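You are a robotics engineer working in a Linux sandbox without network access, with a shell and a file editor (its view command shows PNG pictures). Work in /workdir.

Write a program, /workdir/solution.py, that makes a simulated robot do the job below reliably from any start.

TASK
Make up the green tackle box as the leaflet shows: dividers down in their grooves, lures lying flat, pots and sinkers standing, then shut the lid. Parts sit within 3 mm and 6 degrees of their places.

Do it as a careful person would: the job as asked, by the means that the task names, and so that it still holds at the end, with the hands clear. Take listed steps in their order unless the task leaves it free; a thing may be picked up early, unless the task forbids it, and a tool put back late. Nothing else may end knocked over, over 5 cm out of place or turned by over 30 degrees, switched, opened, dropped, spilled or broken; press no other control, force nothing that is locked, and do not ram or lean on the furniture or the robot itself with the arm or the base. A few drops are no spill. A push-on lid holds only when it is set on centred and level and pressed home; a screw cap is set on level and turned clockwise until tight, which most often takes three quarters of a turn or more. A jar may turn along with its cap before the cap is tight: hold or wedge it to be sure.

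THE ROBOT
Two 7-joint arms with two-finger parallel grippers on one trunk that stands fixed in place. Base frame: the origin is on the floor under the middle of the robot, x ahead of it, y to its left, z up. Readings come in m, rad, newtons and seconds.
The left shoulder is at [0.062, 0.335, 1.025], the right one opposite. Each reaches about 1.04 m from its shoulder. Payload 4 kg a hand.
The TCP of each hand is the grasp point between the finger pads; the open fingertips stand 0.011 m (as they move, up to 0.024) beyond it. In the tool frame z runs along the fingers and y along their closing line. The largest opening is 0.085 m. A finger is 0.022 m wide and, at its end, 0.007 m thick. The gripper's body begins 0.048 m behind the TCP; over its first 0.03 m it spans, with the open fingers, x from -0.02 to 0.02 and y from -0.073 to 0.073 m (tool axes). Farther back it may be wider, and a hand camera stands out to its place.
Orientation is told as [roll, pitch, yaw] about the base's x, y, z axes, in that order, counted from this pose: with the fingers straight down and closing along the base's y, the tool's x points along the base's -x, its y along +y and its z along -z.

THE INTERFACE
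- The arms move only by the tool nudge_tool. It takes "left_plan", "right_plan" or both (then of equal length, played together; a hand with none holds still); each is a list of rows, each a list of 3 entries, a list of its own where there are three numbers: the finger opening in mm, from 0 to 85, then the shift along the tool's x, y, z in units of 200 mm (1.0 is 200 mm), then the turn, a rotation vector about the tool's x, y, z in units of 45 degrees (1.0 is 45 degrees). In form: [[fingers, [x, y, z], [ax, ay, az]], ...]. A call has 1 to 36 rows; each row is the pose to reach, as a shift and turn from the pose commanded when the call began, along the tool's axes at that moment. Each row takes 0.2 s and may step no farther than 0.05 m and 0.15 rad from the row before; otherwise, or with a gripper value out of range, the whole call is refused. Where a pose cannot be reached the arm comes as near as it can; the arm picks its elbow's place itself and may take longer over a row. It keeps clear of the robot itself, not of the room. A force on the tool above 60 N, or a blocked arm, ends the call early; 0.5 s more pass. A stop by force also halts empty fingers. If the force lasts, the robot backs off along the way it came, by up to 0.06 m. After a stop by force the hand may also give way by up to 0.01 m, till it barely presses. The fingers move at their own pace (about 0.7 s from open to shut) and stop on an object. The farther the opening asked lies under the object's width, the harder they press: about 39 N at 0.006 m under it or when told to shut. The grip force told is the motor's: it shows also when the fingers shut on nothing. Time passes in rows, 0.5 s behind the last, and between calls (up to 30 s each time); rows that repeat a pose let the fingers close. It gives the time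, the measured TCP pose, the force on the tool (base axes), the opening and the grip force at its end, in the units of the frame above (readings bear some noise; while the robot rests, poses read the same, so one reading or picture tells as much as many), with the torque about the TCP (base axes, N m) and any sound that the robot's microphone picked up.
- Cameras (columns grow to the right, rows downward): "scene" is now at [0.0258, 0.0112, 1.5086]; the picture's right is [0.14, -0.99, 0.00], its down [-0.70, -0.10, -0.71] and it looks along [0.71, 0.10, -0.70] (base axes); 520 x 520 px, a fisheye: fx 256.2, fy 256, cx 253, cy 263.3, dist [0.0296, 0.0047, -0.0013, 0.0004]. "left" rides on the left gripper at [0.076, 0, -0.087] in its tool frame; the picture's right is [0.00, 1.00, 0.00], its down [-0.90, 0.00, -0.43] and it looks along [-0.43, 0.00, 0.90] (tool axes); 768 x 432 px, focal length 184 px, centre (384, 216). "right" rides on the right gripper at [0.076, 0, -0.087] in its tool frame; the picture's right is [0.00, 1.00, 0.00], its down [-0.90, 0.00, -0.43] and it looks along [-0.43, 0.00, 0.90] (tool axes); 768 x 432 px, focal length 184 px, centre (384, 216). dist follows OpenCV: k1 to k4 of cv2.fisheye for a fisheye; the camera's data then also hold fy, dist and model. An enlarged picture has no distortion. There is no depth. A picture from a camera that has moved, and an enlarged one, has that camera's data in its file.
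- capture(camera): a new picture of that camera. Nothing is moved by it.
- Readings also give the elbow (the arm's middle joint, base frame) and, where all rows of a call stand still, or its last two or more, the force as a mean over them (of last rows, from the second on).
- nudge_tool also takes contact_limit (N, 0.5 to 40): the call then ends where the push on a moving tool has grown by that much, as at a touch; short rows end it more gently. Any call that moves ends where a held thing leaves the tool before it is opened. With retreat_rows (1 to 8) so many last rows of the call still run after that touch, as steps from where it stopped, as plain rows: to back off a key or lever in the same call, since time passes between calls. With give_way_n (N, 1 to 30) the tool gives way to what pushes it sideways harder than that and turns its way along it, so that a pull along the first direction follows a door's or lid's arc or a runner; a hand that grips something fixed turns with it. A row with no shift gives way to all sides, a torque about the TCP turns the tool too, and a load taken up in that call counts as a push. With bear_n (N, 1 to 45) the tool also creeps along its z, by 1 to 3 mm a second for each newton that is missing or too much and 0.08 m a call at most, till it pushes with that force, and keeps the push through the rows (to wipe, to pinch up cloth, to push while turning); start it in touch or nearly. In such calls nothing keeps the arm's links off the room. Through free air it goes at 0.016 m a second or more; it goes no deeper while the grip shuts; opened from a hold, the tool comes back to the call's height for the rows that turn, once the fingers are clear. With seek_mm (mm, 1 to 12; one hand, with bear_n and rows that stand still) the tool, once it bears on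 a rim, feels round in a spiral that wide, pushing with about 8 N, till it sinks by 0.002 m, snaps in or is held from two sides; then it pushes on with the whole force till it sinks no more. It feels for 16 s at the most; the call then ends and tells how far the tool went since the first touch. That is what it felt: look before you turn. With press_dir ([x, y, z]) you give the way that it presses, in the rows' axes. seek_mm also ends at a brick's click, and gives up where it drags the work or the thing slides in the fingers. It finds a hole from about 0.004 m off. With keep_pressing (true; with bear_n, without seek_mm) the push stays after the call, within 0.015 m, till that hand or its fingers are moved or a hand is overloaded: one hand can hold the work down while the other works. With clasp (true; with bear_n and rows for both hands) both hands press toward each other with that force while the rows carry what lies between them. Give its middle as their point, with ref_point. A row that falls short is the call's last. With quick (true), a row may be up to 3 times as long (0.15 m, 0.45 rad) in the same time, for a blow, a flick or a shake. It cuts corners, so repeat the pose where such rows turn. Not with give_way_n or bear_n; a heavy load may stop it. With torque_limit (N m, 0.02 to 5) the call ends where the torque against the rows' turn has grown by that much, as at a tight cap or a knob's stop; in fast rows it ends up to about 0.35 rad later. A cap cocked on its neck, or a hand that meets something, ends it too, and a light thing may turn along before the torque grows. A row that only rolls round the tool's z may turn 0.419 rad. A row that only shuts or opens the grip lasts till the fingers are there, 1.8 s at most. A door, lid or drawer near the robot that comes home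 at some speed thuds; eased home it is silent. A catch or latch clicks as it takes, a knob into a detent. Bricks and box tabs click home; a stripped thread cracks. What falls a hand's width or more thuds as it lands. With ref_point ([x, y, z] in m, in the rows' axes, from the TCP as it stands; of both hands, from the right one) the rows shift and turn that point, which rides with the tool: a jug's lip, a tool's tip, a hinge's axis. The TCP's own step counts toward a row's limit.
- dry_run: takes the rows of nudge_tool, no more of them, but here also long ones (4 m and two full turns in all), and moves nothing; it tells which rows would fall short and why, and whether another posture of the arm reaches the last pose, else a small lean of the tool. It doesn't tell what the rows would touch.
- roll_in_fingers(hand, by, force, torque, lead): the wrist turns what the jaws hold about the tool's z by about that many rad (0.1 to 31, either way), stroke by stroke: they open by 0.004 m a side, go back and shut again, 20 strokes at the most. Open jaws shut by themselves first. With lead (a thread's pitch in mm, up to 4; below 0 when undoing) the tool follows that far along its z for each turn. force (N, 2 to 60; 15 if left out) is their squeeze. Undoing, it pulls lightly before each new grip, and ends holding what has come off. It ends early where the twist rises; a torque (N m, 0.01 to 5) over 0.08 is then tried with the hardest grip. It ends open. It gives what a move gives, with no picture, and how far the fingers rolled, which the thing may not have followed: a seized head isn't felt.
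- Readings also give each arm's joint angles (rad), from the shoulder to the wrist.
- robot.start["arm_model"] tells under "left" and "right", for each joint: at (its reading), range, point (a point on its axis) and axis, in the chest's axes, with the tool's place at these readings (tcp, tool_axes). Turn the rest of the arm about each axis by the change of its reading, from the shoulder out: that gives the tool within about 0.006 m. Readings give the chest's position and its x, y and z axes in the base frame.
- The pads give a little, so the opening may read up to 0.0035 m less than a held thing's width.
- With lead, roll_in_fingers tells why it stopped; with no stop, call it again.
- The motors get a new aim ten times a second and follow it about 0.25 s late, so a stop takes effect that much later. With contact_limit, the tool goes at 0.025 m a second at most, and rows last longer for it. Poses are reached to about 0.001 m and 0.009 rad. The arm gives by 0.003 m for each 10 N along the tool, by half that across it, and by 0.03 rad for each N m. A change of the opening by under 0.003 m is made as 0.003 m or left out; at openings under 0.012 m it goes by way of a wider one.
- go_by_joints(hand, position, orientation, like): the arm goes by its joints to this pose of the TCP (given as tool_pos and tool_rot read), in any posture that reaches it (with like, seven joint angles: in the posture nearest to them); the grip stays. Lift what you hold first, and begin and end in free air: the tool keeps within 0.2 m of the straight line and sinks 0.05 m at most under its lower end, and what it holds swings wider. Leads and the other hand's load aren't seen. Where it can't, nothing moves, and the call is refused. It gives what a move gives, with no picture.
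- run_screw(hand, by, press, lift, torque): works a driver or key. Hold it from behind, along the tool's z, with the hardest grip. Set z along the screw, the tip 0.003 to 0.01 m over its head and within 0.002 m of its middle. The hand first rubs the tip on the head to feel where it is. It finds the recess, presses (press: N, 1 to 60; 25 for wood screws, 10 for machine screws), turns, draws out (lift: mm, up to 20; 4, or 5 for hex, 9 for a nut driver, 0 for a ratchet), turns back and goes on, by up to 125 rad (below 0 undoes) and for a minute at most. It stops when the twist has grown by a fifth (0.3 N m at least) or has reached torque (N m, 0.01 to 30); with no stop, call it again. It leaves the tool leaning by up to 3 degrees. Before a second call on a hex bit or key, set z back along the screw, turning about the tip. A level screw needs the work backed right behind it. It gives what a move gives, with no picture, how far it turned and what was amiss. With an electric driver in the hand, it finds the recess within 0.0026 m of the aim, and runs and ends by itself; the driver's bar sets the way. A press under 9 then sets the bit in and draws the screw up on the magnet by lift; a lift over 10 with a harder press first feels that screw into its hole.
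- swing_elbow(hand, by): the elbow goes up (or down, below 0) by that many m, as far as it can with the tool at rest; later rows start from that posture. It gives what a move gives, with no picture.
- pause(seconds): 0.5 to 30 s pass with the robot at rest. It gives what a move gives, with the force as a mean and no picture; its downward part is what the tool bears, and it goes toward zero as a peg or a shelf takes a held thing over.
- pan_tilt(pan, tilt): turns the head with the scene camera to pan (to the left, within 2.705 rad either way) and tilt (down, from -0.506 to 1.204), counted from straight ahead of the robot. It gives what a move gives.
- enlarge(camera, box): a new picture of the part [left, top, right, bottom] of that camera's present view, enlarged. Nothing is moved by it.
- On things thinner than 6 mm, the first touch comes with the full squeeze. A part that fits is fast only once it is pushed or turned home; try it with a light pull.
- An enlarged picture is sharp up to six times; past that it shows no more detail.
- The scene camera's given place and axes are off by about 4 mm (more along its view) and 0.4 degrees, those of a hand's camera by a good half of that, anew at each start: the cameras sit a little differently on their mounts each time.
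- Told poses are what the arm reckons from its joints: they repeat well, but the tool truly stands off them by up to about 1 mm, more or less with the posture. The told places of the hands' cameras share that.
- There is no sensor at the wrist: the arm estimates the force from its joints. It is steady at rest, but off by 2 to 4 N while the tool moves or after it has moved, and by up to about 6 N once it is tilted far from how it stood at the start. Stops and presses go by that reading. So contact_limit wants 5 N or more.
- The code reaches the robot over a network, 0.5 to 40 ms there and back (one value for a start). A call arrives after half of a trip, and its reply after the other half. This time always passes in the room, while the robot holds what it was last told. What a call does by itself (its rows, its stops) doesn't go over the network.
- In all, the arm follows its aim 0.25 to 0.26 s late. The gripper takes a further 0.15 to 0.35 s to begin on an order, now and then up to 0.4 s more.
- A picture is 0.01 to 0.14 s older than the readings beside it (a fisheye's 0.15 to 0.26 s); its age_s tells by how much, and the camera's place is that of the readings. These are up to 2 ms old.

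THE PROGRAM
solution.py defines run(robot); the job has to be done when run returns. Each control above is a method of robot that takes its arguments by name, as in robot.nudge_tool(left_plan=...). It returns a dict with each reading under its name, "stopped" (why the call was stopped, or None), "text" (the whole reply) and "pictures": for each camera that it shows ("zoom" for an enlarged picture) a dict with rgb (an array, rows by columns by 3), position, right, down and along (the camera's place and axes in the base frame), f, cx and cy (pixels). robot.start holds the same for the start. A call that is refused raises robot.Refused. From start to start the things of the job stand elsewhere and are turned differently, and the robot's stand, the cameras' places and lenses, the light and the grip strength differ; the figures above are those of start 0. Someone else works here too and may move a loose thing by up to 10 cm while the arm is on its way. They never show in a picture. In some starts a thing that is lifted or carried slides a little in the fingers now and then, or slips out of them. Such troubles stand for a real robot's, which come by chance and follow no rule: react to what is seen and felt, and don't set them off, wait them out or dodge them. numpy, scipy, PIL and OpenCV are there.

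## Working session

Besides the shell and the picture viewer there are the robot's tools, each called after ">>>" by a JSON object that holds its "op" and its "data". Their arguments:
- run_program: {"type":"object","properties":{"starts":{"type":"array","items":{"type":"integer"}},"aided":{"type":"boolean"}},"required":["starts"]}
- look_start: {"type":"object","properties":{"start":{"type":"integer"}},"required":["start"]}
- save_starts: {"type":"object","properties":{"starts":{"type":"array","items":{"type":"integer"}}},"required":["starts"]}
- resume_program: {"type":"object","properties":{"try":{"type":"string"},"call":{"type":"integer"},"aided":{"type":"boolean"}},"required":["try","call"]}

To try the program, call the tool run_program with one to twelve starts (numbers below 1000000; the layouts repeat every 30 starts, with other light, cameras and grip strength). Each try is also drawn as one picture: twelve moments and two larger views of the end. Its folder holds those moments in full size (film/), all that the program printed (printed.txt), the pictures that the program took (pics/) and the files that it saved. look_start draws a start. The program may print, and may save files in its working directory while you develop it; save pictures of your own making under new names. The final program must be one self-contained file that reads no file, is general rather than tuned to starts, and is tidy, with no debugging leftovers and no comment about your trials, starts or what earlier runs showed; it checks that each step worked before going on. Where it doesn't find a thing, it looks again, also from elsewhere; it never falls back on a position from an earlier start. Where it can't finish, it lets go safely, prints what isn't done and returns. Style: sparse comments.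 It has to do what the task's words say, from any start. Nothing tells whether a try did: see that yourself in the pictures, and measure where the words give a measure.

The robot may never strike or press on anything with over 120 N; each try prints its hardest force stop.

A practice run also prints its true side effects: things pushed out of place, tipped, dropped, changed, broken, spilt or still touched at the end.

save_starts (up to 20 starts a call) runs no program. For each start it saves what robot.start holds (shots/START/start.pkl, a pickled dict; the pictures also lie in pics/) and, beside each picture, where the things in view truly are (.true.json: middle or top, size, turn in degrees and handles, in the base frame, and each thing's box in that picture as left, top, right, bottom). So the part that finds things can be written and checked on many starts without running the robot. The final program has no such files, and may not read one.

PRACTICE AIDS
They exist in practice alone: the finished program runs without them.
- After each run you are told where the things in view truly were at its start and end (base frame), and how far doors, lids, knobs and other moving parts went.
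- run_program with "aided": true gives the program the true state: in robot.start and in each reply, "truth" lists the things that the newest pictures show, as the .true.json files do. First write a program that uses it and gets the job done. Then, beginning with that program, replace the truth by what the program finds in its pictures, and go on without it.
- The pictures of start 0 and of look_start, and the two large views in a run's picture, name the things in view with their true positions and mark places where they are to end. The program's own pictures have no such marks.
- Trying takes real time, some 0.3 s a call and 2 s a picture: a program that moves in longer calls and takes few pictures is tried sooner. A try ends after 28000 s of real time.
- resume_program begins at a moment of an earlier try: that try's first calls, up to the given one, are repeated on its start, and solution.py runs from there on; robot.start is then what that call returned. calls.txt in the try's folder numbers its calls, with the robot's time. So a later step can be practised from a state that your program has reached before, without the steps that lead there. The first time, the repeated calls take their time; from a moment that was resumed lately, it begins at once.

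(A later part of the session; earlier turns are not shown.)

```bash
cd /workdir; cat src/e_plan.py
```

```text
# ---------------------------------------------------------------- planning

LID_OPENING = 24


class World:
    """What stands where. Packed parts are kept by their place in the leaflet, in the box's frame."""

    def __init__(self):
        self.front = self.wall = self.box = self.lid = self.rack = None
        self.cards, self.loose, self.packed = [], [], {}

    def floors(self):
        table = block((self.front / MM, self.back() / MM), (-1200, self.wall / MM), (TABLE / MM - 40, TABLE / MM))
        return np.vstack([table, placed(self.box, BOX_BODY[0])])

    def back(self):
        return max([self.front + 0.63] + [card[0, 3] + 0.17 for card in self.cards])

    def room(self):
        wall, back = self.wall / MM, self.back() / MM
        return np.vstack([block((-500, 1500), (wall, wall + 300), (0, 2500), 8),
                          block((back, back + 300), (-1500, 1500), (0, 2500), 12),
                          block((-150, 147), (-600, 600), (0, 900), 8), block((-60, 70), (-60, 60), (0, 1600), 20)]
                         + [placed(card, CARD_BODY) for card in self.cards])

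    def part(self, slot):
        return Thing(LEAFLET[slot][0], self.box @ self.packed[slot], sure=True)

    def things(self, without=None):
        return [thing for thing in self.loose + [self.part(slot) for slot in self.packed]
                if without is None or thing.kind is not without.kind or apart(thing.T, without.T)[0] > MM]

    def rack_body(self):
        return RACK_BODY[:0] if self.rack is None else placed(self.rack, RACK_BODY)

    def parts(self, without=None):
        return np.vstack([placed(self.box, BOX_BODY[1:]), self.rack_body()]
                         + [placed(thing.T, thing.kind.body) for thing in self.things(without)])

    def obstacles(self, without=None):
        return np.vstack([self.room(), self.parts(without), placed(lid_pose(self.box, self.lid), LID_BODY)])

    def blocks(self):
        return np.vstack([self.floors(), self.obstacles()])

    def screens(self, without=None):
        """The blocks that can't be seen through."""
        return np.vstack([self.parts(without), placed(lid_pose(self.box, self.lid), LID_OPAQUE)])

    def off_box(self, place):
        """How far outside the box's outline a place lies."""
        return (np.abs(apply(inverse(self.box), place))[..., :2] - [0.123, 0.0605]).max(-1)

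    def veiled(self, place):
        """Whether a place lies under the open lid."""
        x, y, _ = apply(inverse(self.box), place)
        return abs(x) < 0.14 and 0.06 < y < 0.15

    def over_rack(self, place):
        return self.rack is not None and (np.abs(apply(inverse(self.rack), place)[:2]) < [0.1, 0.02]).all()

    def racked(self, thing):
        return thing.kind is DIVIDER and thing.upright and self.over_rack(thing.place)

    def floor_under(self, place):
        return self.seat(0)[2, 3] if self.off_box(place) < 0 else TABLE + 6 * MM * self.over_rack(place)

    def move_rack(self, T):
        """Where the rack isn't known any more, nor are the dividers in it."""
        for thing in list(filter(self.racked, self.loose)):
            if T is None:
                self.loose.remove(thing)
            else:
                thing.T = T @ inverse(self.rack) @ thing.T
        self.rack = T

    def move_box(self, T):
        for thing in self.loose:
            if self.off_box(thing.place) < 0:
                thing.T = T @ inverse(self.box) @ thing.T
        self.box = T

    def seat(self, slot):
        _, row, number = LEAFLET[slot]
        return self.box @ pose(np.array([groove(number), row * ROW, FLOOR]) * MM)

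    def missing(self):
        return Counter(kind for kind, _, _ in LEAFLET) - Counter(thing.kind for thing in self.things())

    def due(self):
        return [slot for slot in range(len(LEAFLET)) if slot not in self.packed]

    def strays(self):
        return [thing for thing in self.loose if self.off_box(thing.place) < 3 * MM]

    def seating(self, thing):
        """The nearest free slot for a thing, and the pose in that seat which is most like its own."""
        slot = min((slot for slot in self.due() if LEAFLET[slot][0] is thing.kind),
                   key=lambda slot: apart(self.seat(slot), thing.T)[0])
        if thing.kind.round and thing.upright:
            return slot, pose(self.seat(slot)[:3, 3], thing.T[:3, :3])
        return slot, min(spun(self.seat(slot), 180), key=lambda T: apart(T, thing.T)[1])

    def to_open(self, thing):
        """The way from a thing in the box to the middle line of its row, clear of what stands across that."""
        x, y, _ = apply(inverse(self.box), thing.place)
        spot, along = apply(self.box, [x, np.sign(y) * ROW * MM, 12 * MM]), self.box[:3, 0]
        ahead, back = 0.1 * depths(spot, 0.1 * np.array([along, -along]), self.parts(thing))
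        wanted = min(0.048, (ahead + back) / 2)
        return (spot - thing.place) * [1, 1, 0] + along * (max(0, wanted - back) - max(0, wanted - ahead))

    def pack(self, thing, slot):
        """A divider's groove tells its place better than a picture does."""
        self.loose.remove(thing)
        self.packed[slot] = inverse(self.box) @ (self.seat(slot) if thing.kind is DIVIDER else thing.T)

    def unpack(self, slot):
        self.loose.append(self.part(slot))
        del self.packed[slot]
        return self.loose[-1]

    def releases(self, slot):
        """The poses in which a part may be let go at its seat."""
        return spun(self.seat(slot), 5 if LEAFLET[slot][0].form == "pot" else 180)


class Hold:
    """A way to hold a part: a point of it lies at pad (across, up from the tip); all in mm.

    The fingers are asked for squeeze less than the width. In the box they let go at drop over the seat.
    """

    def __init__(self, point, rot, width, pad=(0, 0), price=0.0, squeeze=5.5, drop=0.0):
        self.width, self.price, self.squeeze, self.drop = width, price, squeeze, drop * MM
        self.tool = pose((np.array(point) - rot @ [pad[0], 0, tip_depth(width) - pad[1]]) * MM, rot)


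def pitched(pitch, heading=0, roll=0):
    return turn(Z * heading * DEG) @ turn(X * roll * DEG) @ turn(Y * pitch * DEG) @ DOWN


PITCHES = (0, 12, -12, 25, -25, 40, -40)


def corner(pitch):
    """The place on a pitched pad's end that is to meet a part: the lower, the more it is pitched."""
    return -11 * np.clip(pitch / 45, -1, 1), 0


@functools.cache
def packing_holds(kind):
    """The holds that leave the fingers room at the part's seat."""
    if kind is DIVIDER:
        beside_sinker = [Hold((0, y, z), pitched(pitch, 90), 2.5, corner(pitch), 4)
                         for y, z in ((11, 19.5), (15, 22)) for pitch in (45, -45)]
        return beside_sinker + [Hold((0, 0, 29.5), pitched(pitch, 90), 2.5, (0, bite - abs(pitch) / 15), price)
                                for pitch in PITCHES for bite, price in ((13, 0), (6, 3))]
    if kind is SINKER:
        return [Hold((0, 0, z), pitched(45, 0, roll), 16.3, corner(45), price + abs(roll) / 2, drop=19.8 - z)
                for z, price in ((5, 0), (7, 2)) for roll in (0, 2, -2)]
    if kind.round:
        return [Hold((0, 0, z - abs(pitch) / 30), pitched(pitch), 28, corner(pitch), price)
                for pitch in PITCHES for z, price in ((19, 0), (22.5, 4))]
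    return [Hold((12 * (kind is not CRANK), 0, 4.5), pitched(pitch, heading), kind.width, corner(pitch))
            for pitch in PITCHES for heading in (0, 180)]


@functools.cache
def all_holds(kind):
    """Every sound pinch on a part, from all sides and with any part of the pads."""
    across, ends, faces = np.eye(3), turn(X * 90 * DEG), turn(Z * 90 * DEG)
    if kind is DIVIDER:
        pinches = [((0, y, z), faces, 2.5, abs(y) / 30) for y in (0, -18, 18) for z in (8, 21.5)]
        pinches += [((0, 0, z), across, 55, 0.5) for z in (5.5, 14.75, 24)]
        pinches += [((0, y, 14.75), ends, 29.5, 0.5 + abs(y) / 30) for y in (0, -15, 15)]
    elif kind is SINKER:
        pinches = [((0, 0, 7), across, 16, 0), ((0, 0, 13), across, 14.5, 1), ((0, 0, 11), ends, 22, 2)]
    elif kind.round:
        pinches = [((0, 0, z), across, 27.5, price) for z, price in ((13, 0), (22, 0.3), (24, 2), (4, 1.5))]
        pinches += [((x, 0, 13), ends, 26, 0.5 - x / 5) for x in (0, -9)]
    else:
        pinches = [((x, 0, kind.height / 2 / MM), turn(Z * yaw * DEG) @ turn(X * roll * DEG), kind.width,
                    abs(yaw) / 12 + abs(roll) / 10 + abs(x - 10) / 10)
                   for x in (10, 0) for yaw in (0, 25, -25) for roll in (0, 15, -15)]
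    pads = [((0, 9), 0), ((0, 5), 0.2), ((0, 2), 0.8)] + [
        ((side * x, up), price) for x, up, price in ((7, 4, 0.6), (3.5, 1.5, 1), (9.5, 1.5, 1.5)) for side in (1, -1)]
    return [Hold(point, frame @ turn(Y * angle * DEG) @ DOWN @ turn(Z * flip), width, pad, price + extra,
                 1.7 if kind is SINKER and width < 16 else 5.5)  # a hard squeeze pushes a taper out of the fingers
            for point, frame, width, price in pinches for angle in range(0, 360, 15) for flip in (0, np.pi)
            for pad, extra in pads[:2 if width < 3 else None]]


def sliding_holds(kind):
    """Pinches that needn't bear a part's weight: at its top, or on a lure anywhere along it or at its ends."""
    if kind is SINKER:
        return [Hold((0, 0, z), pitched(pitch), width, corner(pitch), price, squeeze)
                for pitch in PITCHES for z, width, price, squeeze in ((5, 16.3, 0, 5.5), (13, 14.2, 2, 1.7))]
    if kind.round:
        return [Hold((0, 0, z), pitched(pitch), 28, corner(pitch), price) for pitch in PITCHES for z, price in ((22, 0), (23.8, 2))]
    points = skin(kind, 600)[0] / MM
    pinches = [(x, 0, 2 * points[np.abs(points[:, 0] - x) < 11, 1].max(), abs(x - 8) / 12)
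               for x in np.arange(points[:, 0].min() + 4, points[:, 0].max(), 1)] + [(0, 90, np.ptp(points[:, 0]) - 1, 4)]
    return [Hold((x, 0, 5.5), pitched(pitch, heading + half, roll), width, corner(pitch), price + abs(roll) / 5)
            for x, heading, width, price in pinches for half in (0, 180)
            for pitch, roll in ((0, 0), (20, 0), (-20, 0), (0, 7), (0, -7))]


def fingertips(point, headings):
    """Shut fingers, set down on a point; the first heading is the best."""
    return [Hold(point, pitched(pitch, heading), 0, (-11 * np.sign(pitch), 0), 2.0 * (heading != headings[0]))
            for pitch in PITCHES for heading in headings]


def wall_holds():
    return [Hold((groove(number), -57.5, RIM), pitched(pitch, heading), 7, (0, 7))
            for number in (1.5, 3.5, 4.5, 6.5, 8.5) for pitch in (0, 25, -25) for heading in (0, 180)]


def lid_path(box, opened, along, flip, pitch, lean):
    """Tool poses that straddle the lid's edge: the far finger tips it over, the near one lets it down."""
    path = []
    for angle in [*np.linspace(opened / DEG + 4, 84, 9), *np.linspace(68, 15 - 0.36 * lean, 13)]:
        leaning = turn(X * np.interp(angle, [20, 70], [lean, 0]) * DEG)
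        rot = leaning @ turn(Y * pitch * DEG) @ turn(Z * flip * DEG) @ DOWN
        edge = apply(lid_pose(pose(), angle * DEG), np.array([along, 1 - LID_LENGTH, 1]) * MM)
        aside = leaning @ Y * (-10.5 if angle > 75 else 10.5)
        path.append(pose(edge + (aside - rot[:, 2] * (tip_depth(LID_OPENING) - np.interp(angle, [10, 60], [7, 12]))) * MM, rot))
    return box @ np.array(path)


# How a hand meets a part at pose T: with that opening, from the posture q, which lies at lift above it.
Stance = namedtuple("Stance", "price hand hold T opening lift q")
Move = namedtuple("Move", "price thing pick put")


def cheapest(options):
    return min(filter(None, options), key=lambda option: option.price, default=None)


def lean_price(tools):
    lean = np.arccos(np.clip(-tools[..., 2, 2], -1, 1)) / DEG
    return np.where(lean < 62, (lean / 42) ** 2, np.inf)


class Planner:
    SWIVELS = np.array([0, 0.35, -0.35, 0.7, -0.7, 1.1, -1.1])

    def __init__(self, rig, world):
        self.rig, self.world = rig, world
        self.shunned = {hand: [] for hand in HANDS}

    def supposing(self, **changes):
        """A planner for a world that differs from this one."""
        other = copy.copy(self)
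        other.world = copy.copy(self.world)
        vars(other.world).update(changes)
        return other

    def other_arm(self, hand, parked=False):
        other = HANDS[hand == "left"]
        T, links = self.rig.chains[other].links(PARKED if parked else self.rig.joints(other))
        return np.vstack([links[0], placed(T[0], block((-70, 70), (-70, 70), (-240, 25), 25))])

    def postures(self, hand, paths, fixed):
        """For each path of tool poses, the price and the first posture of the arm's best way along it."""
        chain, count = self.rig.chains[hand], len(self.SWIVELS)
        swivel, q, first = np.tile(self.SWIVELS, len(paths)), None, None
        price, fixed = 0.4 * np.abs(swivel), np.vstack([fixed, self.world.floors(), self.other_arm(hand, parked=True)])
        for T in np.repeat(paths, count, axis=0).transpose(1, 0, 2, 3):
            before = q
            q, sound = chain.solve(T, swivel, q)
            first = q if first is None else first
            gap = clearance(chain.links(q)[1], fixed)
            sound &= (gap > 0) & (np.abs(q[:, 6]) < 2.85) & (np.abs(q[:, 5]) > 0.25) & (q[:, 3] > 0.3)
            if before is not None:
                sound &= np.abs(q - before).max(1) < 1
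            for posture in self.shunned[hand]:
                sound &= np.abs(q - posture).max(1) > 0.25
            strain = 6 * np.maximum(0, 0.75 - q[:, 3]) + 2 * np.maximum(0, 0.6 - np.abs(q[:, 5])) + 0.05 * q[:, 6] ** 2
            price += np.where(sound, strain + 60 * (0.03 - gap), np.inf) / paths.shape[1]
        best = price.reshape(-1, count).argmin(1) + count * np.arange(len(paths))
        return price[best], first[best]

    def stances(self, hold, poses, margins, fixed, body=None, slanted=False):
        """Each hand's best stance at one of the poses, the fingers open by one of the margins (mm)."""
        poses = poses[np.isfinite(lean_price(poses @ hold.tool))]
        shut = placed(poses @ hold.tool, gripper(hold.width))
        room = clearance(shut, self.world.floors()) if len(poses) else np.zeros(0)
        if (room > -MM).any():
            poses, room = (a[(room > -MM) & (clearance(shut, fixed) > 0.2 * MM)] for a in (poses, room))
        if not (room > -MM).any():
            return {}
        tools = poses @ hold.tool
        lifts, price = np.tile(0.07 * Z, (len(poses), 1)), lean_price(tools) + np.maximum(0, 1 - room / MM)
        if slanted:
            lifts, price = np.vstack([lifts, -0.11 * tools[:, :3, 2]]), np.append(price, price + 1)
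            poses, tools = np.tile(poses, (2, 1, 1)), np.tile(tools, (2, 1, 1))
        paths = np.repeat(tools[:, None], 6, axis=1)
        paths[..., :3, 3] += lifts[:, None] * np.array([1, 0.7, 0.45, 0.25, 0.1, 0])[:, None]
        gaps = np.array([clearance(placed(paths, gripper(min(85, hold.width + margin))).reshape(len(paths), -1, 16), fixed)
< truncated lines 304-333 >
...un(thing.T, 15 if kind.round else 180 if kind is DIVIDER else 360)
        first = np.array([hold.price + lean_price(poses @ hold.tool).min() for hold in holds])
        for targets in choices:
            bounds = first + [lean_price(targets @ hold.tool).min() for hold in holds]
            best, least = None, np.inf
            for k in np.argsort(bounds, kind="stable"):
                if bounds[k] >= least - (1.5 if len(holds) > 100 else 0):
                    break
                if k not in picks:
                    picks[k] = self.stances(holds[k], poses, (17, 9, 4), fixed, kind.body, slanted=True)
                puts = self.puts(kind, holds[k], targets, fixed) if picks[k] else {}
                for hand in (hand for hand in puts if hand in picks[k]):
                    price = holds[k].price + picks[k][hand].price + puts[hand].price
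                    if price < least:
                        best, least = Move(price, thing, picks[k][hand], puts[hand]), price
            if best:
                return best

    def fits(self, thing, stance):
        """Whether the fingers still have room where the thing has turned out to be."""
        path = np.array([shifted(thing.T @ stance.hold.tool, share * stance.lift) for share in (0, 0.15, 0.35)])
        return clearance(placed(path, gripper(stance.opening)), self.world.obstacles(thing)).min() > 0

    def pack(self, thing, slot):
        return self.move(thing, [self.world.releases(slot)], packing_holds(thing.kind)) if thing.fit else None

    def relay(self, thing):
        """A move that stands a thing in the open, or at least lays it there; or None."""
        return self.move(thing, self.rests(thing), packing_holds(thing.kind) + all_holds(thing.kind))

    def overturn(self, lure):
        """A move that stands a lure on its head, leaning so far that it falls onto its other side; or None."""
        leans = [turn(Y * angle * DEG) for angle in (120, 114, 106)]
        leans = [pose(-Z * (lure.kind.cloud @ rot[2]).min(), rot) for rot in leans]
        return self.move(lure, [spots @ lean for lean in leans for spots in self.clearings(lure)[:2]], all_holds(lure.kind))

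    def ahead(self, slot, loose=()):
        """A planner for the time when a slot's turn has come."""
        seats = [inverse(self.world.box) @ self.world.seat(before) for before in range(slot)]
        return self.supposing(loose=list(loose), packed=dict(enumerate(seats)))

    def gets(self, thing):
        """Whether a thing can be picked up when its turn has come, even if the lid hangs a little lower."""
        slot = self.world.seating(thing)[0]
        then = self.ahead(slot, [thing]).supposing(lid=self.world.lid + 6 * DEG)
        return bool(then.pack(thing, slot) or not self.world.racked(thing) and then.relay(thing))

    def reaches(self, slot):
        kind, fixed = LEAFLET[slot][0], self.world.obstacles()
        return any(self.puts(kind, hold, self.world.releases(slot), fixed) for hold in packing_holds(kind))

    def reaches_all(self):
        """Whether the box can be filled and shut where it stands."""
        return all(self.ahead(slot).reaches(slot) for slot in range(len(LEAFLET))) and bool(self.lid_way())

    def shove(self, thing, seat):
        """A stance from which the fingers pinch a thing and slide it to a seat, or None."""
        fixed, found = self.world.obstacles(thing), []
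        spins = spun(pose(), 15 if thing.kind.round else 360)
        for hold, margin in itertools.product(sliding_holds(thing.kind), (7, 3.5)):
            free = clearance(placed(seat @ spins @ hold.tool, gripper(min(85, hold.width + margin))), fixed) > 0.2 * MM
            for stance in self.stances(hold, thing.T @ spins[free], (margin,), fixed).values() if free.any() else ():
                found.append(stance._replace(price=stance.price + hold.price - margin / 3))
        return cheapest(found)

    def clearings(self, thing):
        """Clear places on the table, the handiest first, each in all headings."""
        spots = grid(np.arange(self.world.front + 0.09, 0.66, 0.03), np.arange(-0.4, 0.37, 0.04), [TABLE + 0.02])
        gap = clearance(rods(spots, spots + 0.15 * Z, 0)[:, None], self.world.obstacles(thing), 0.11)
        price = np.linalg.norm(spots[:, :2] - [0.47, 0], axis=1) - 5 * gap + 0.5 * np.linalg.norm(spots - thing.place, axis=1)
        kept = []
        for k in np.argsort(price):
            if gap[k] > 0.045 and all(np.linalg.norm(spots[k] - spot) > 0.1 for spot in kept):
                kept.append(spots[k])
        return [spun(flat_pose(*spot[:2]), 30) for spot in kept[:4]]

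    def rests(self, thing):
        """Stacks of poses in which to put a thing on the table: standing, or else lying so that it can be stood up next."""
        kind, clearings = thing.kind, self.clearings(thing)
        standing = [np.vstack([spots, spots @ kind.flip]) if thing.flipped else spots for spots in clearings]
        lying = [spots @ kind.fallen for spots in clearings if kind.fallen is not None]
        then = self.supposing(loose=[other for other in self.world.loose if other is not thing])
        yield from standing
        for poses in lying[:2]:
            if handy := [T for T in poses if then.move(Thing(kind, T), standing[:1], all_holds(kind))]:
                yield np.array(handy)
        yield from lying

    def touch(self, T, holds, margin, without=None):
        """The best stance at something that isn't to be lifted, or None."""
        fixed = self.world.obstacles(without)
        return cheapest(stance._replace(price=stance.price + hold.price) for hold in holds
                        for stance in self.stances(hold, T[None], (margin,), fixed).values())

    def stroke(self, thing, by):
        """A stance of the shut fingertips on top of a thing and their way, which draws or rolls it along; or None."""
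        points = apply(thing.T, skin(thing.kind)[0])
        top = np.append(thing.place[:2], points[np.linalg.norm((points - thing.place)[:, :2], axis=1) < 9 * MM, 2].max())
        axis = thing.T[:3, 2 if thing.kind.round else 0]
        rolls = unit(np.cross(axis, Z)) * (thing.kind is not DIVIDER and abs(axis[2]) < 0.7)
        way = by + rolls * (np.clip(2 * by @ rolls, -0.018, 0.018) - by @ rolls)
        way *= min(1, 0.028 / np.linalg.norm(way))
        ahead = unit(by) @ self.world.box[:3, :3]
        holds = [Hold(point, pitched(pitch, heading), 0, (-11 * np.sign(pitch), 0), point @ ahead / 16 + abs(pitch) / 12 + offset)
                 for heading in range(0, 360, 90) for pitch in (0, 20, -20) for x, y in grid((0, 4, -4, 8, -8), (0, 4, -4))
                 for point, offset in [(turn(Z * heading * DEG) @ (x, y, 0), np.hypot(x, y) / 8)] if not (pitch and x)]
        T, fixed = pose(top, self.world.box[:3, :3]), self.world.obstacles(thing)
        for share in (1, 0.6, 0.3):
            tools = np.array([shifted(T @ hold.tool, share * way - MM * Z) for hold in holds])
            free = clearance(placed(tools, gripper(0)), fixed) > 0.2 * MM
            stance = self.touch(T, itertools.compress(holds, free), 0, thing)
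            if stance:
                return stance, share * way

    def ways_out(self, thing):
        """Short ways on the table that lead a thing away from what stands next to it; the best first."""
        ways, fixed = spun(pose(), 30)[:, :3, 0] * 0.024, self.world.obstacles(thing)
        paths = np.array([[shifted(thing.T, share * way) for share in (0, 0.3, 1)] for way in ways])
        now, on_way, then = clearance(placed(paths, thing.kind.body).reshape(3 * len(ways), -1, 16), fixed, 0.05).reshape(-1, 3).T
        good = (on_way > now - MM) & (then > now + 6 * MM) & (paths[:, 2, 0, 3] > self.world.front + 0.05)
        return [ways[k] for k in np.argsort(-then)[:4] if good[k]]

    def box_places(self, toward, most):
        """Free places to draw the box to: the near ones first, and of those the most in the given direction."""
        world = self.world
        others = np.vstack([world.room(), world.rack_body()] + [
            placed(thing.T, thing.kind.body) for thing in world.loose if world.off_box(thing.place) > 0])
        body = np.vstack([BOX_OUTSIDE, placed(lid_pose(pose(), world.lid), LID_BODY)])
        now = clearance(placed(world.box[None], body), others)[0]
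        for distance in np.arange(0.044, most, 0.033):
            for way in sorted(spun(pose(), 30)[:, :3, 0], key=lambda way: -way @ toward):
                path = np.array([shifted(world.box, way * distance * share) for share in np.linspace(0.2, 1, 5)])
                on_table = apply(path[-1], corners((-123, 123), (-61, 61), 0))[:, 0].min() > world.front
                if way @ toward > 0 and on_table and clearance(placed(path, body), others).min() > min(now, 4 * MM):
                    yield path[-1]

    def lid_way(self):
        """The hand, its first posture and the style of the best way to shut the lid; or None."""
        world, found = self.world, []
        styles = list(itertools.product((-60, 60), (0, 180), (0, 20, -20), (25, 0)))
        paths = np.array([lid_path(world.box, world.lid, *style)[[0, 0, 8, 14, 21]] for style in styles])
        paths[:, 0, 2, 3] += 0.05
        price = np.array([(pitch / 20) ** 2 + (lean == 0) for _, _, pitch, lean in styles])
        price[clearance(placed(paths, gripper(LID_OPENING)).reshape(len(paths), -1, 16), world.room()) < 0] = np.inf
        for hand in HANDS:
            strain, q = self.postures(hand, paths, world.room())
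            found += zip(strain + price, [hand] * len(q), q, styles)
        least, *way = min(found, key=lambda f: f[0])
        return way if np.isfinite(least) else None

    def lookout(self, place, distance):
        """A hand, and postures in which its camera sees a place from all round, if there are any."""
        fixed, found = self.world.blocks(), []
        lid = placed(lid_pose(self.world.box, self.world.lid), LID_BODY)
        ways = [pitched(0)] + [pitched(lean, heading) for lean in (17, 34, 50) for heading in range(0, 360, 30)]
        tools = np.array([spun(pose(place - rot[:, 2] * (distance + more), rot), 30) for more in (0, 0.04, 0.09) for rot in ways])
        blind = [np.mean([hidden(eye, place[None], lid) for eye in (ring @ self.rig.mounts["left"])[::2, :3, 3]]) for ring in tools]
        gap = clearance(placed(tools, gripper(85)).reshape(len(tools), -1, 16), fixed)
        price = 3 * lean_price(tools[:, 0]) + 6 * np.array(blind) + 25 * np.linalg.norm(tools[:, 0, :3, 3] - place, axis=1)
        free = np.flatnonzero(gap > 0.012)
        for hand, roll in itertools.product(HANDS, (0, 6)) if len(free) else ():
            strain, q = self.postures(hand, tools[free][:, [roll]], fixed)
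            best = (strain + price[free]).argmin()
            found.append((strain[best] + price[free[best]], hand, q[best]))
        price, hand, q = min(found, key=lambda f: f[0], default=(np.inf, None, None))
        return (hand, [np.append(q[:6], roll) for roll in (-2.3, -0.77, 0.77, 2.3)]) if np.isfinite(price) else (None, [])

    def may_grip(self, hand, opening):
        """Whether the fingers have room to go to an opening where they are."""
        sweep = np.vstack([gripper(width) for width in np.linspace(self.rig.width(hand), opening, 5)[1:]])
        return clearance(placed(self.rig.tool(hand)[None], sweep), self.world.blocks())[0] > 2 * MM

    def low_ways(self, hand, start, goal):
        """Paths of postures, first those on which a load would do least harm if it fell: low, clear of box and edge."""
        chain, world, random = self.rig.chains[hand], self.world, np.random.default_rng(0)
        shares = np.array([0, 0.2, 0.5, 0.8, 1])[:, None]
        bends = random.normal(size=(400, 2, 3)) * [0.13, 0.13, 0.07] * np.linspace(0, 1, 400)[:, None, None] ** 0.5
        bends[..., 2] = np.abs(bends[..., 2])
        bends = np.array([(0, 0), (1, 0), (0.75, 0.75), (0, 1), (0, 0)]) @ bends
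        line = np.tile(start + shares * (goal - start), (len(bends), 1))
        T = chain.forward(line)[0]
        places = T[0, :3, 3] + shares * (T[-1] - T[0])[:3, 3] + bends
        T[:, :3, 3] = places.reshape(-1, 3)
        q, sound = chain.solve(T, line[:, 2], line)
        sound &= np.abs(q - line).max(1) < 1.2
        track = np.linspace(places[:, :-1], places[:, 1:], 4)
        risk = 1 + 20 * bends[:, 1:, 2] + np.mean(2 * (world.off_box(track) < 0.01) + 3 * (track[..., 0] < world.front + 0.08), 0)
        order = np.argsort((risk * np.linalg.norm(np.diff(places, axis=1), axis=2)).sum(1))
        return [[start, *q[5 * k + 1:5 * k + 4], goal] for k in order if sound[5 * k:5 * k + 5].all()]

    def route(self, hand, goal, load):
        """Postures that lead to the goal without touching anything. A load, in the tool's frame, goes in short, gentle legs."""
        chain, start = self.rig.chains[hand], self.rig.joints(hand)
        fixed = np.vstack([self.world.blocks(), self.other_arm(hand)])
        body = np.vstack([gripper(self.rig.width(hand)), *load])

        def gap(a, b):
            T, links = chain.links(np.linspace(a, b, 2 + int(np.abs(a - b)[:6].max() / 0.03 + abs(a - b)[6] / 0.15)))
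            return clearance(np.concatenate([links, placed(T, body)], 1), fixed).min()

        def detours(q):
            T = chain.forward(q)[0][0]
            backed, sound = chain.solve(shifted(T, -0.09 * T[:3, 2])[None], q[2], q[None])
            return [q, *backed[sound], *(q + np.outer([0.15, 0.35], [0, -1, 0, 0, 0, 0, 0])),
                    np.concatenate([q[:1] - 0.5 * q[2], PARKED[1:6], q[6:]])]

        def legs(path):
            return [(a, b) for a, b in itertools.pairwise(path) if a is not b]

        def stops(a, b):
            return np.linspace(a, b, 2 + bool(load) * int(apart(*chain.forward([a, b])[0])[0] / 0.09))[1:]

        paths = self.low_ways(hand, start, goal) if load else []
        paths += sorted(([start, a, b, goal] for a in detours(start) for b in detours(goal)),
                        key=lambda path: sum(np.abs(b - a).max() + 0.5 for a, b in legs(path)))
        paths += [[start, via, goal] for via in goal + np.random.default_rng(0).normal(0, 0.25, (80, 7)) * (np.arange(7) < 4)]
        first, last, best = gap(start, start), gap(goal, goal), (-np.inf, None)
        for path in map(legs, paths):
            spare = np.inf
            for a, b in path[::-1]:
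                have, room = gap(a, b), min(first if a is start else 1, max(last, MM) if b is goal else 1)
                spare = min(spare, have - min(room, 0.025) + 3 * MM) if have >= min(room - MM, 4 * MM) else -np.inf
                if spare <= best[0]:
                    break
            else:
                best = spare, path
            if best[0] >= 0:
                break
        if best[1] is None:
            raise Blocked("no free way for the arm")
        return [q for leg in best[1] for q in stops(*leg)]
```

```bash
cd /workdir; cat src/d_rig.py; cat t80.py; cat t87.py; cat exp/dev.py; cat exp/init.py; cat sum.sh lg.sh
```

```text
# ---------------------------------------------------------------- the robot

class Trouble(Exception):
    """A step didn't go as planned."""


class Blocked(Trouble):
    """The arm can't get to a posture."""


def finger_lines(opening):
    """Sharp edges of both fingers, in the tool's frame."""
    lines = np.array([[(11, 1.6, -33), (11, 1.6, -6)], [(11, 6.7, -32), (11, 6.7, -14)],
                      [(-11, 0.1, -28), (-11, 0.1, -7)], [(7.5, 9.2, -6.7), (7.5, 11, -6.7)],
                      [(11, 0.6, -3), (11, 6, -3)]]) + [0, opening / 2, tip_depth(opening)]
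    return [(line * [1, s, 1] * MM, ANY) for s in (-1, 1) for line in lines]


class Rig:
    """Moves the arms and takes pictures."""

    def __init__(self, robot):
        self.robot, self.now = robot, robot.start
        self.chains = {hand: Chain(robot.start, hand) for hand in HANDS}
        self.asked = {hand: min(85.0, self.width(hand)) for hand in HANDS}
        self.mounts = {hand: inverse(self.tool(hand)) @ View(robot.start["pictures"][hand]).camera for hand in HANDS}
        self.head = None

    def tool(self, hand):
        return pose(self.now[hand + "_tool_pos"],
                    Rotation.from_euler("xyz", self.now[hand + "_tool_rot"]).as_matrix() @ DOWN)

    def joints(self, hand):
        return np.array(self.now[hand + "_joint angles"])

    def width(self, hand):
        return self.now[hand + "_width"] / MM

    def follow(self, hand, poses, touch=None):
        """One row for each pose; tells whether it ended at a touch of so many newtons."""
        steps = inverse(self.tool(hand)) @ np.array(poses)
        rows = [[float(self.asked[hand]), (step[:3, 3] / 0.2).tolist(),
                 (Rotation.from_matrix(step[:3, :3]).as_rotvec() / (45 * DEG)).tolist()] for step in steps]
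        try:
            self.now = self.robot.nudge_tool(**{hand + "_plan": rows}, **({"contact_limit": touch} if touch else {}))
        except self.robot.Refused as refusal:
            raise Trouble(str(refusal))
        stopped = self.now["stopped"]
        if stopped and not (touch and "as was asked" in stopped):
            raise Trouble(stopped)
        return bool(stopped)

    def slide(self, hand, T, stride=0.02, touch=None):
        start = self.tool(hand)
        way, spin = T[:3, 3] - start[:3, 3], Rotation.from_matrix(T[:3, :3] @ start[:3, :3].T).as_rotvec()
        if np.linalg.norm(spin) > 40 * DEG:
            raise Trouble("the hand would have to turn too far")
        rows = int(min(36, 1 + max(np.linalg.norm(way) / stride, np.linalg.norm(spin) / 0.12)))
        return self.follow(hand, [pose(start[:3, 3] + way * s, turn(spin * s) @ start[:3, :3])
                                  for s in np.arange(1, rows + 1) / rows], touch)

    def nudge(self, hand, by, stride=0.02, touch=None):
        return self.slide(hand, shifted(self.tool(hand), by), stride, touch)

    def approach(self, hand, T, stride=0.02):
        if self.slide(hand, T, stride, touch=10) or np.linalg.norm(self.now[hand + "_force"]) > 14:
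            raise Trouble("something is in the fingers' way")

    def settle(self, hand, T, within=0.3 * MM):
        """Goes to T and works off what friction in the joints leaves over."""
        for _ in range(5):
            miss = apply(self.tool(hand), Z * 0.024) - apply(T, Z * 0.024)
            if np.linalg.norm(miss * [1, 1, 0.5]) < within and apart(self.tool(hand), T)[1] < 0.5 * DEG:
                return
            self.approach(hand, T)
        if apart(self.tool(hand), T)[0] > 2 * MM:
            raise Trouble("the arm falls short")

    def grip(self, hand, opening):
        self.asked[hand] = min(opening, 85)
        self.follow(hand, [self.tool(hand)])
        return self.width(hand)

    def swing(self, hand, q, halvings=3):
        T = self.chains[hand].forward(q)[0][0]
        try:
            self.now = self.robot.go_by_joints(
                hand=hand, position=T[:3, 3].tolist(), like=q.tolist(),
                orientation=Rotation.from_matrix(T[:3, :3] @ DOWN).as_euler("xyz").tolist())
        except self.robot.Refused as refusal:
            if not halvings:
                raise Blocked(str(refusal))
            for stop in ((self.joints(hand) + q) / 2, q):
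                self.swing(hand, stop, halvings - 1)
        if self.now["stopped"]:
            raise Blocked(self.now["stopped"])

    def look(self, hand, points):
        """The hand camera's picture of the part of its view that holds the points."""
        camera = self.tool(hand) @ self.mounts[hand]
        local = apply(inverse(camera), points)
        size = np.array([768, 432])
        pixels = np.clip(size / 2 + 183.5 * local[:, :2] / np.maximum(local[:, 2:], 0.01), 0, size)
        half = size * np.clip((np.ptp(pixels, axis=0) / size).max() / 2, 1 / 12, 0.49)
        middle = np.clip((pixels.min(0) + pixels.max(0)) / 2, half, size - half)
        reply = self.robot.enlarge(camera=hand, box=np.rint([middle - half, middle + half]).astype(int).ravel().tolist())
        return View(reply["pictures"]["zoom"], camera, placed(self.tool(hand), gripper(self.width(hand))))

    def calibrate(self, hand):
        """How well the hand's camera shows the fingers, and how it sits on its mount by that."""
        sights, mount = [], self.mounts[hand]
        for opening in (85, 20):
            width = self.grip(hand, opening)
            view = self.look(hand, apply(self.tool(hand), corners((-11, 11), (-width / 2 - 22, width / 2 + 22), (-20, 30))))
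            view.camera, view.blockers = mount, view.blockers[:0]
            sights.append((view, finger_lines(width)))
        moves = shifts(5 * MM, mount[:3, 0], mount[:3, 1]) + shifts(9 * MM, mount[:3, 2])
        fine = [move / 4 for move in moves] + turns(0.1 * DEG, X, Y) + turns(0.4 * DEG, Z)
        T, quality = max((fit(fit(pose(Z * start * MM), sights, moves)[0], sights, fine) for start in range(-12, 13, 3)),
                         key=lambda f: f[1])
        return quality, inverse(T) @ mount

    def overlook(self, place, half):
        """The scene camera's picture of what lies round a place."""
        if self.head is None:
            self.now = self.robot.pan_tilt(pan=0.0, tilt=0.9)
            self.head = self.robot.capture(camera="scene")["pictures"]["scene"]
        head = self.head
        x, y, z = (np.dot(place - head["position"], head[k]) for k in ("right", "down", "along"))
        angle = np.arctan2(np.hypot(x, y), z)
        middle = [head["cx"], head["cy"]] + unit(np.array([x, y])) * head["f"] * angle * (1 + head["dist"][0] * angle ** 2)
        box = np.clip(np.rint([middle - half, middle + half]), 0, len(head["rgb"]))
        return View(self.robot.enlarge(camera="scene", box=box.astype(int).ravel().tolist())["pictures"]["zoom"])
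from t51 import *
def kindof(n): return [k for k in KINDS if k.name==n][0]
def faces_of(run):
    L=pickle.load(open(f'runs/{run}/log.pkl','rb')); F={}
    for e in L:
        if 'pic' in e and 'take' in e['by'] and e.get('fits') and isinstance(e['fits'][-1]['shape'],list) and isinstance(e['fits'][-1]['shape'][0],str):
            k=kindof(e['fits'][-1]['shape'][0])
            if k.form=='lure' and len(F.setdefault(k,[]))<2:
                f=max(e['fits'],key=lambda f:f['q'])
                v=View(dict(e['pic'],rgb=cv2.imdecode(e['pic']['rgb'],1)),f['camera'])
                F[k].append((Thing(k,f['T']),v))
    return F
if __name__=='__main__':
    run='048_start143'; F=faces_of(run); rows=[]
    def im(p): return cv2.resize(np.clip(128+p*4000,0,255).astype(np.uint8),None,fx=2,fy=2)
    def pic(t,v): return cv2.resize(crop(v,v.rgb,t.around(0.004),pad=4),(260,160))
    def add(items):
        a=[np.dstack([im(speckles(t,v,np.zeros((0,16))))]*3) for t,v in items]; b=[pic(t,v) for t,v in items]
        while len(a)<4: a.append(a[0]*0); b.append(b[0]*0)
        rows.append(np.hstack(b)); rows.append(np.hstack(a))
    add(F[POPPER])
    for n,V,place,w,tr in rounds(run):
        if n in range(318,330) or n in range(582,592):
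            t=locate(POPPER,V,place,0.024,w)[0]; add([(t,v) for v in V])
    cv2.imwrite('v.png',np.vstack(rows)[...,::-1])
from t80 import *
run,n0=sys.argv[1],int(sys.argv[2]); 
for n,V,place,w,tr in rounds(run):
    if n>=n0:
        c=apply(w.box,np.array(eval(sys.argv[3]))*MM)
        cv2.imwrite('v.png',np.hstack([cv2.resize(crop(v,v.rgb,c+corners((-35,35),(-35,35),(-10,25)),pad=0),(300,300),interpolation=cv2.INTER_CUBIC) for v in V])[...,::-1]); break


import pickle, inspect, traceback, time
LOG = []
class Spy:
    """dev only: keeps pictures with readings and truth"""
    def __init__(s, robot):
        s.r = robot; s.start = robot.start; s.Refused = robot.Refused; s.last = robot.start; s.tag = ''; s.truth = robot.start.get('truth'); s.n = 0
        if not all(h in s.start['pictures'] for h in HANDS):
            s.start = dict(s.start, pictures={h: robot.capture(camera=h)['pictures'][h] for h in HANDS})
    def __getattr__(s, name):
        def call(**kw):
            r = getattr(s.r, name)(**kw); s.n += 1
            if r.get('truth'): s.truth = r['truth']
            if name in ('enlarge', 'capture'):
                p = dict(list(r['pictures'].values())[0]); p['rgb'] = cv2.imencode('.png', p['rgb'])[1] if 'look_round' in str([f.function for f in inspect.stack(0)[:4]]) else cv2.imencode('.jpg', p['rgb'],[1,95])[1]
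                f = sys._getframe(1); chain = []
                while f and len(chain) < 4: chain.append(f.f_code.co_name); f = f.f_back
                LOG.append(dict(pic=p, cam=kw['camera'], tag=s.tag, by=chain[1:], n=s.n, read={k: v for k, v in s.last.items() if k not in ('pictures', 'text', 'truth', 'arm_model')}, truth=r.get('truth')))
            else:
                s.last = r
                extra = [l for l in r['text'].split('\n') if not l.startswith(('stops so far','t:', 'left', 'right', 'chest', 'head', 'truth'))]
                if extra: print('   [%d %.0fs] %s' % (s.n, r['t'], ' | '.join(extra).replace('the force on the tool changed by as much as was asked','touch').split('; the commanded')[0][:140]))
            return r
        return call
    def save(s): pickle.dump(LOG, open('log.pkl', 'wb'))
    def things(s, name): return [t for t in s.truth if name in t['name']]
import sys

_fit=fit
def fit(T, sights, moves, blockers=()):
    r=_fit(T, sights, moves, blockers)
    if LOG and LOG[-1].get('cam','scene')!='scene' and len(sights)==1:
        LOG[-1].setdefault('fits',[]).append(dict(T0=T,T=r[0],q=r[1],camera=sights[0][0].camera,blockers=[np.float32(b) for b in blockers],shape=[k.name for k in KINDS if k.shape is sights[0][1]] or sights[0][1]))
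    return r

_print=print; _out=open('log.txt','w')
def print(*a): _print(*a,file=_out,flush=True)


def report(robot, job):
    robot.capture(camera='scene'); tr=robot.truth
    if not tr or job.world.box is None: return
    t=[t for t in tr if t['name'].endswith('tackle box')][0]
    B=job.world.box.copy(); B[:3,3]=[*t['centre'][:2],TABLE]
    out=[]
    for u in tr:
        p=apply(inverse(B),u['centre'])/MM
        if not any(k.name in u['name'] for k in KINDS) or 'holder' in u['name']: continue
        e=min([(p[:2]-[groove(n),r*ROW] for k,r,n in LEAFLET if k.name in u['name'])][0],key=np.linalg.norm)
        out.append(f"{u['name'].split()[1][:5]} {e[0]:.0f},{e[1]:.0f},z{p[2]:.0f},t{u['tilt']}"+(f",y{(u['yaw']-t['yaw']+90)%180-90:.0f}" if 'lure' in u['name'] else ''))
    print('END',' | '.join(out))

def brief(a,job):
    w=job.world
    if isinstance(a,Thing): return f"{a.kind.name}@{np.round(a.place,3)}"+(f" box{np.round(apply(inverse(w.box),a.place)/MM)}" if w.off_box(a.place)<0.03 else '')+('' if a.upright else f' tilt{np.arccos(np.clip(a.T[2,2],-1,1))/DEG:.0f}')
    if isinstance(a,Stance): return f"{a.hand} p{a.price:.1f} w{a.hold.width} o{a.opening} lean{np.arccos(-(a.T@a.hold.tool)[2,2].clip(-1,1))/DEG:.0f}"
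    if isinstance(a,np.ndarray) and a.size<4: return str(np.round(a,3))
    if isinstance(a,(int,str)): return str(a)
    return ''
def trace(cls,name,after=None):
    f=getattr(cls,name)
    def g(self,*a,**k):
        spy=self.rig.robot
        if not after: print(f"[{spy.n} {spy.last['t']:.0f}s] {name}",*[brief(x,self) for x in a])
        if name in('take','flatten'): spy.tag=a[0].kind.name
        r=f(self,*a,**k)
        if after: after(self,r,*a)
        return r
    setattr(cls,name,g)
for n in 'fetch turn_over survey confirm search inspect take put set_down coax shove prepare flatten draw_box lower_lid latch make_room clear check withdraw'.split(): trace(Job,n)
def truth_of(job,kind,place):
    c=[t for t in job.rig.robot.truth or [] if kind.name in t['name'] and 'holder' not in t['name']]
    return min(c,key=lambda t:np.linalg.norm(place-t['centre']),default=None)
def a_see(job,r,thing,*a):
    t=truth_of(job,thing.kind,thing.place)
    print(f"      see q{thing.quality:.2f}",*([np.round((thing.place-t['centre'])[:2]/MM,1),f"t{t['tilt']}"] if t else []))
trace(Job,'see',a_see)
trace(Job,'see_roll',lambda job,r,*a:print(f'      roll {r/DEG:.1f}'))
_grip=Rig.grip
def grip(self,hand,opening):
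    r=_grip(self,hand,opening)
    if sys._getframe(1).f_code.co_name=='pinch' and self.now[hand+'_grip_force']>0: print(f"      pinch {opening:.1f}->{r:.1f} {self.now[hand+'_grip_force']:.0f}N",np.round(self.now[hand+'_force']))
    return r
Rig.grip=grip
def a_book(job,r,thing,*a):
    w=job.world; s=min([s for s in range(15) if LEAFLET[s][0] is thing.kind],key=lambda s:apart(w.seat(s),thing.T)[0]); D=inverse(w.seat(s))@thing.T
    if w.off_box(thing.place)<0: print('      book',s,np.round(D[:3,3]/MM,1),round(np.arcsin(D[1,0])/DEG,1)*(not thing.kind.round),f'q{thing.quality:.2f}','LOOSE' if thing in w.loose else '')
trace(Job,'book',a_book)
def a_survey(job,r):
    w=job.world
    if not any('world0' in e for e in LOG): LOG.append(dict(world0=dict(front=w.front,wall=w.wall,box=w.box,lid=w.lid,rack=w.rack,cards=w.cards,loose=[(t.kind.name,t.T) for t in w.loose])))
trace(Job,'survey',a_survey)
trace(Job,'take_stock',lambda job,r,*a:print('      stock',r,'missing',[k.name for k in job.world.missing().elements()],'lid',job.world.lid and round(job.world.lid/DEG),' '.join(f'{t.kind.name[:3]}{t.quality:.2f}' for t in job.world.loose if t.kind is not DIVIDER)))
_look_round=Job.look_round
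def look_round(self,place,region,*a):
    v=_look_round(self,place,region,*a); w=self.world
    LOG.append(dict(round=[(x.camera,x.blockers) for x in v],place=place,truth=self.rig.robot.truth,tag='round',world=dict(front=w.front,wall=w.wall,box=w.box,lid=w.lid,rack=w.rack,cards=w.cards,packed=dict(w.packed),loose=[(t.kind.name,t.T,t.sure) for t in w.loose])))
    return v
Job.look_round=look_round
_locate=locate
def locate(kind,views,place,reach,world):
    t=time.time(); F=_locate(kind,views,place,reach,world)
    for r in F[:1]:
        u=truth_of(JOBS[-1],kind,r.place)
        print('      locate',kind.name,np.round(apply(inverse(world.box),r.place)/MM),f't{r.tilt/DEG:.0f} q{r.quality:.2f}',*(['err',np.round((r.place-u['centre'])/MM),f"t{u['tilt']}"] if u else []),f'{time.time()-t:.1f}s')
    if not F: print('      locate',kind.name,'-')
    return F
JOBS=[]
_init=Job.__init__
def init(self,robot): _init(self,robot); JOBS.append(self)
Job.__init__=init
_step=Job.step
def step(self):
    if self.rig.robot.last['t']>TMAX: raise Stuck('dev time limit')
    return _step(self)
Job.step=step; TMAX=2400
_cal=Rig.calibrate
def cal(self,h):
    r=_cal(self,h); print('cal',h,round(r[0],2),(r[1][:3,3]/MM).round(1)); return r
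Rig.calibrate=cal
_run=run
def run(robot):
    robot=Spy(robot)
    try:
        main(robot); report(robot,JOBS[-1])
    except Exception:
        print(traceback.format_exc())
    robot.save()
main=_run
_likeness=likeness
def likeness(a,b):
    r=_likeness(a,b); _out.write(f' like{r:.2f}'); return r
_approach=Rig.approach
def approach(self,hand,T,stride=0.02):
    try: return _approach(self,hand,T,stride)
    except Trouble:
        B=JOBS[-1].world.box; now=self.tool(hand)
        print('      blocked in',sys._getframe(1).f_code.co_name,'short',np.round((now-T)[:3,3]@B[:3,:3]/MM,1),'force',np.round(np.array(self.now[hand+'_force'])@B[:3,:3]),'tip',np.round(apply(inverse(B)@now,Z*tip_depth(self.width(hand))*MM)/MM,1),'w',round(self.width(hand),1)); raise
Rig.approach=approach
def init_from_truth(robot):
    job=Job(robot)
    for h in HANDS: job.calibrate(h)
    job.survey(); robot.capture(camera='scene'); w=job.world; w.loose=[t for t in w.loose if not w.racked(t) and w.off_box(t.place)>0 and t.quality>0.6]
    t=[t for t in robot.truth if t['name'].endswith('tackle box')][0]; w.box[:2,3]=t['centre'][:2]
    for s,(k,r,n) in enumerate(LEAFLET):
        if any(k.name in u['name'] and np.linalg.norm(u['centre'][:2]-w.seat(s)[:2,3])<0.008 for u in robot.truth):
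            w.packed[s]=inverse(w.box)@w.seat(s)
            if k.form=='lure':
                u=robot.things(k.name)[0]
                if np.cos(u['yaw']*DEG-yaw_of(w.box))<0: w.packed[s]=w.packed[s]@pose(rot=turn(Z*np.pi))
    job.prepared=True; print('packed',sorted(w.packed)); return job
def _run_rest(job):
    upset=False
    while not job.shut:
        try:
            if upset: job.regroup()
            upset=False; job.step()
        except Trouble as e: print('Looking again',e); job.count("x",None,16); upset=True
    job.withdraw()
# one-line digest per try: sum.sh RUNPREFIX
for d in runs/$1_start*; do echo "== ${d#runs/} $(grep -E 'withdraw$' $d/log.txt | tail -1 | cut -d' ' -f2) $(grep -E '^(Stopped|The tackle|Traceback|[A-Za-z]*Error)' $d/log.txt | cut -c1-110)"
awk '/\] take /{match($0,/take [a-z ]*/); t=substr($0,RSTART+5,RLENGTH-5); n=split(t,a," "); t=a[n]} /^Looking again/{s=$0; sub(/Looking again: /,"",s); sub(/; the comm.*/,"",s); if (s~/left the tool/) s=(s~/in row/?"slip":"SWINGSLIP") " " t; printf "%s; ", s} /leant|pressed|rammed/{printf "LEAN%s; ", $1}' $d/log.txt | cut -c1-600; echo
grep ^END $d/log.txt | python -c "
import sys,re
for l in sys.stdin:
    P=l[4:].strip().split(' | '); bad=[]
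    for p in P:
        n,v=p.split(); v=v.split(','); x,y,z,t=float(v[0]),float(v[1]),float(v[2][1:]),float(v[3][1:]); yw=float(v[4][1:]) if len(v)>4 else 0
        if (x*x+y*y)**.5>2.3 or t>5 or abs(yw)>4 or (n=='divid' and z>20): bad.append(p)
    print('   seen',len(P),'off:',bad)"; done
# brief log: lg.sh RUN [from] : drops routine lines
grep -vE "^      (see q0\.[6-9]|roll -?[0-4]\.|stock True missing \[\])|^cal |touch$" runs/$1/log.txt | awk '/^      book/ && !/LOOSE/ {next} {print}' | sed -E 's/@\[[^]]*\]//; s/ +/ /g; s/ p[0-9.]+ w[0-9.]+ o[0-9.]+//' | cut -c1-${W:-170}
```

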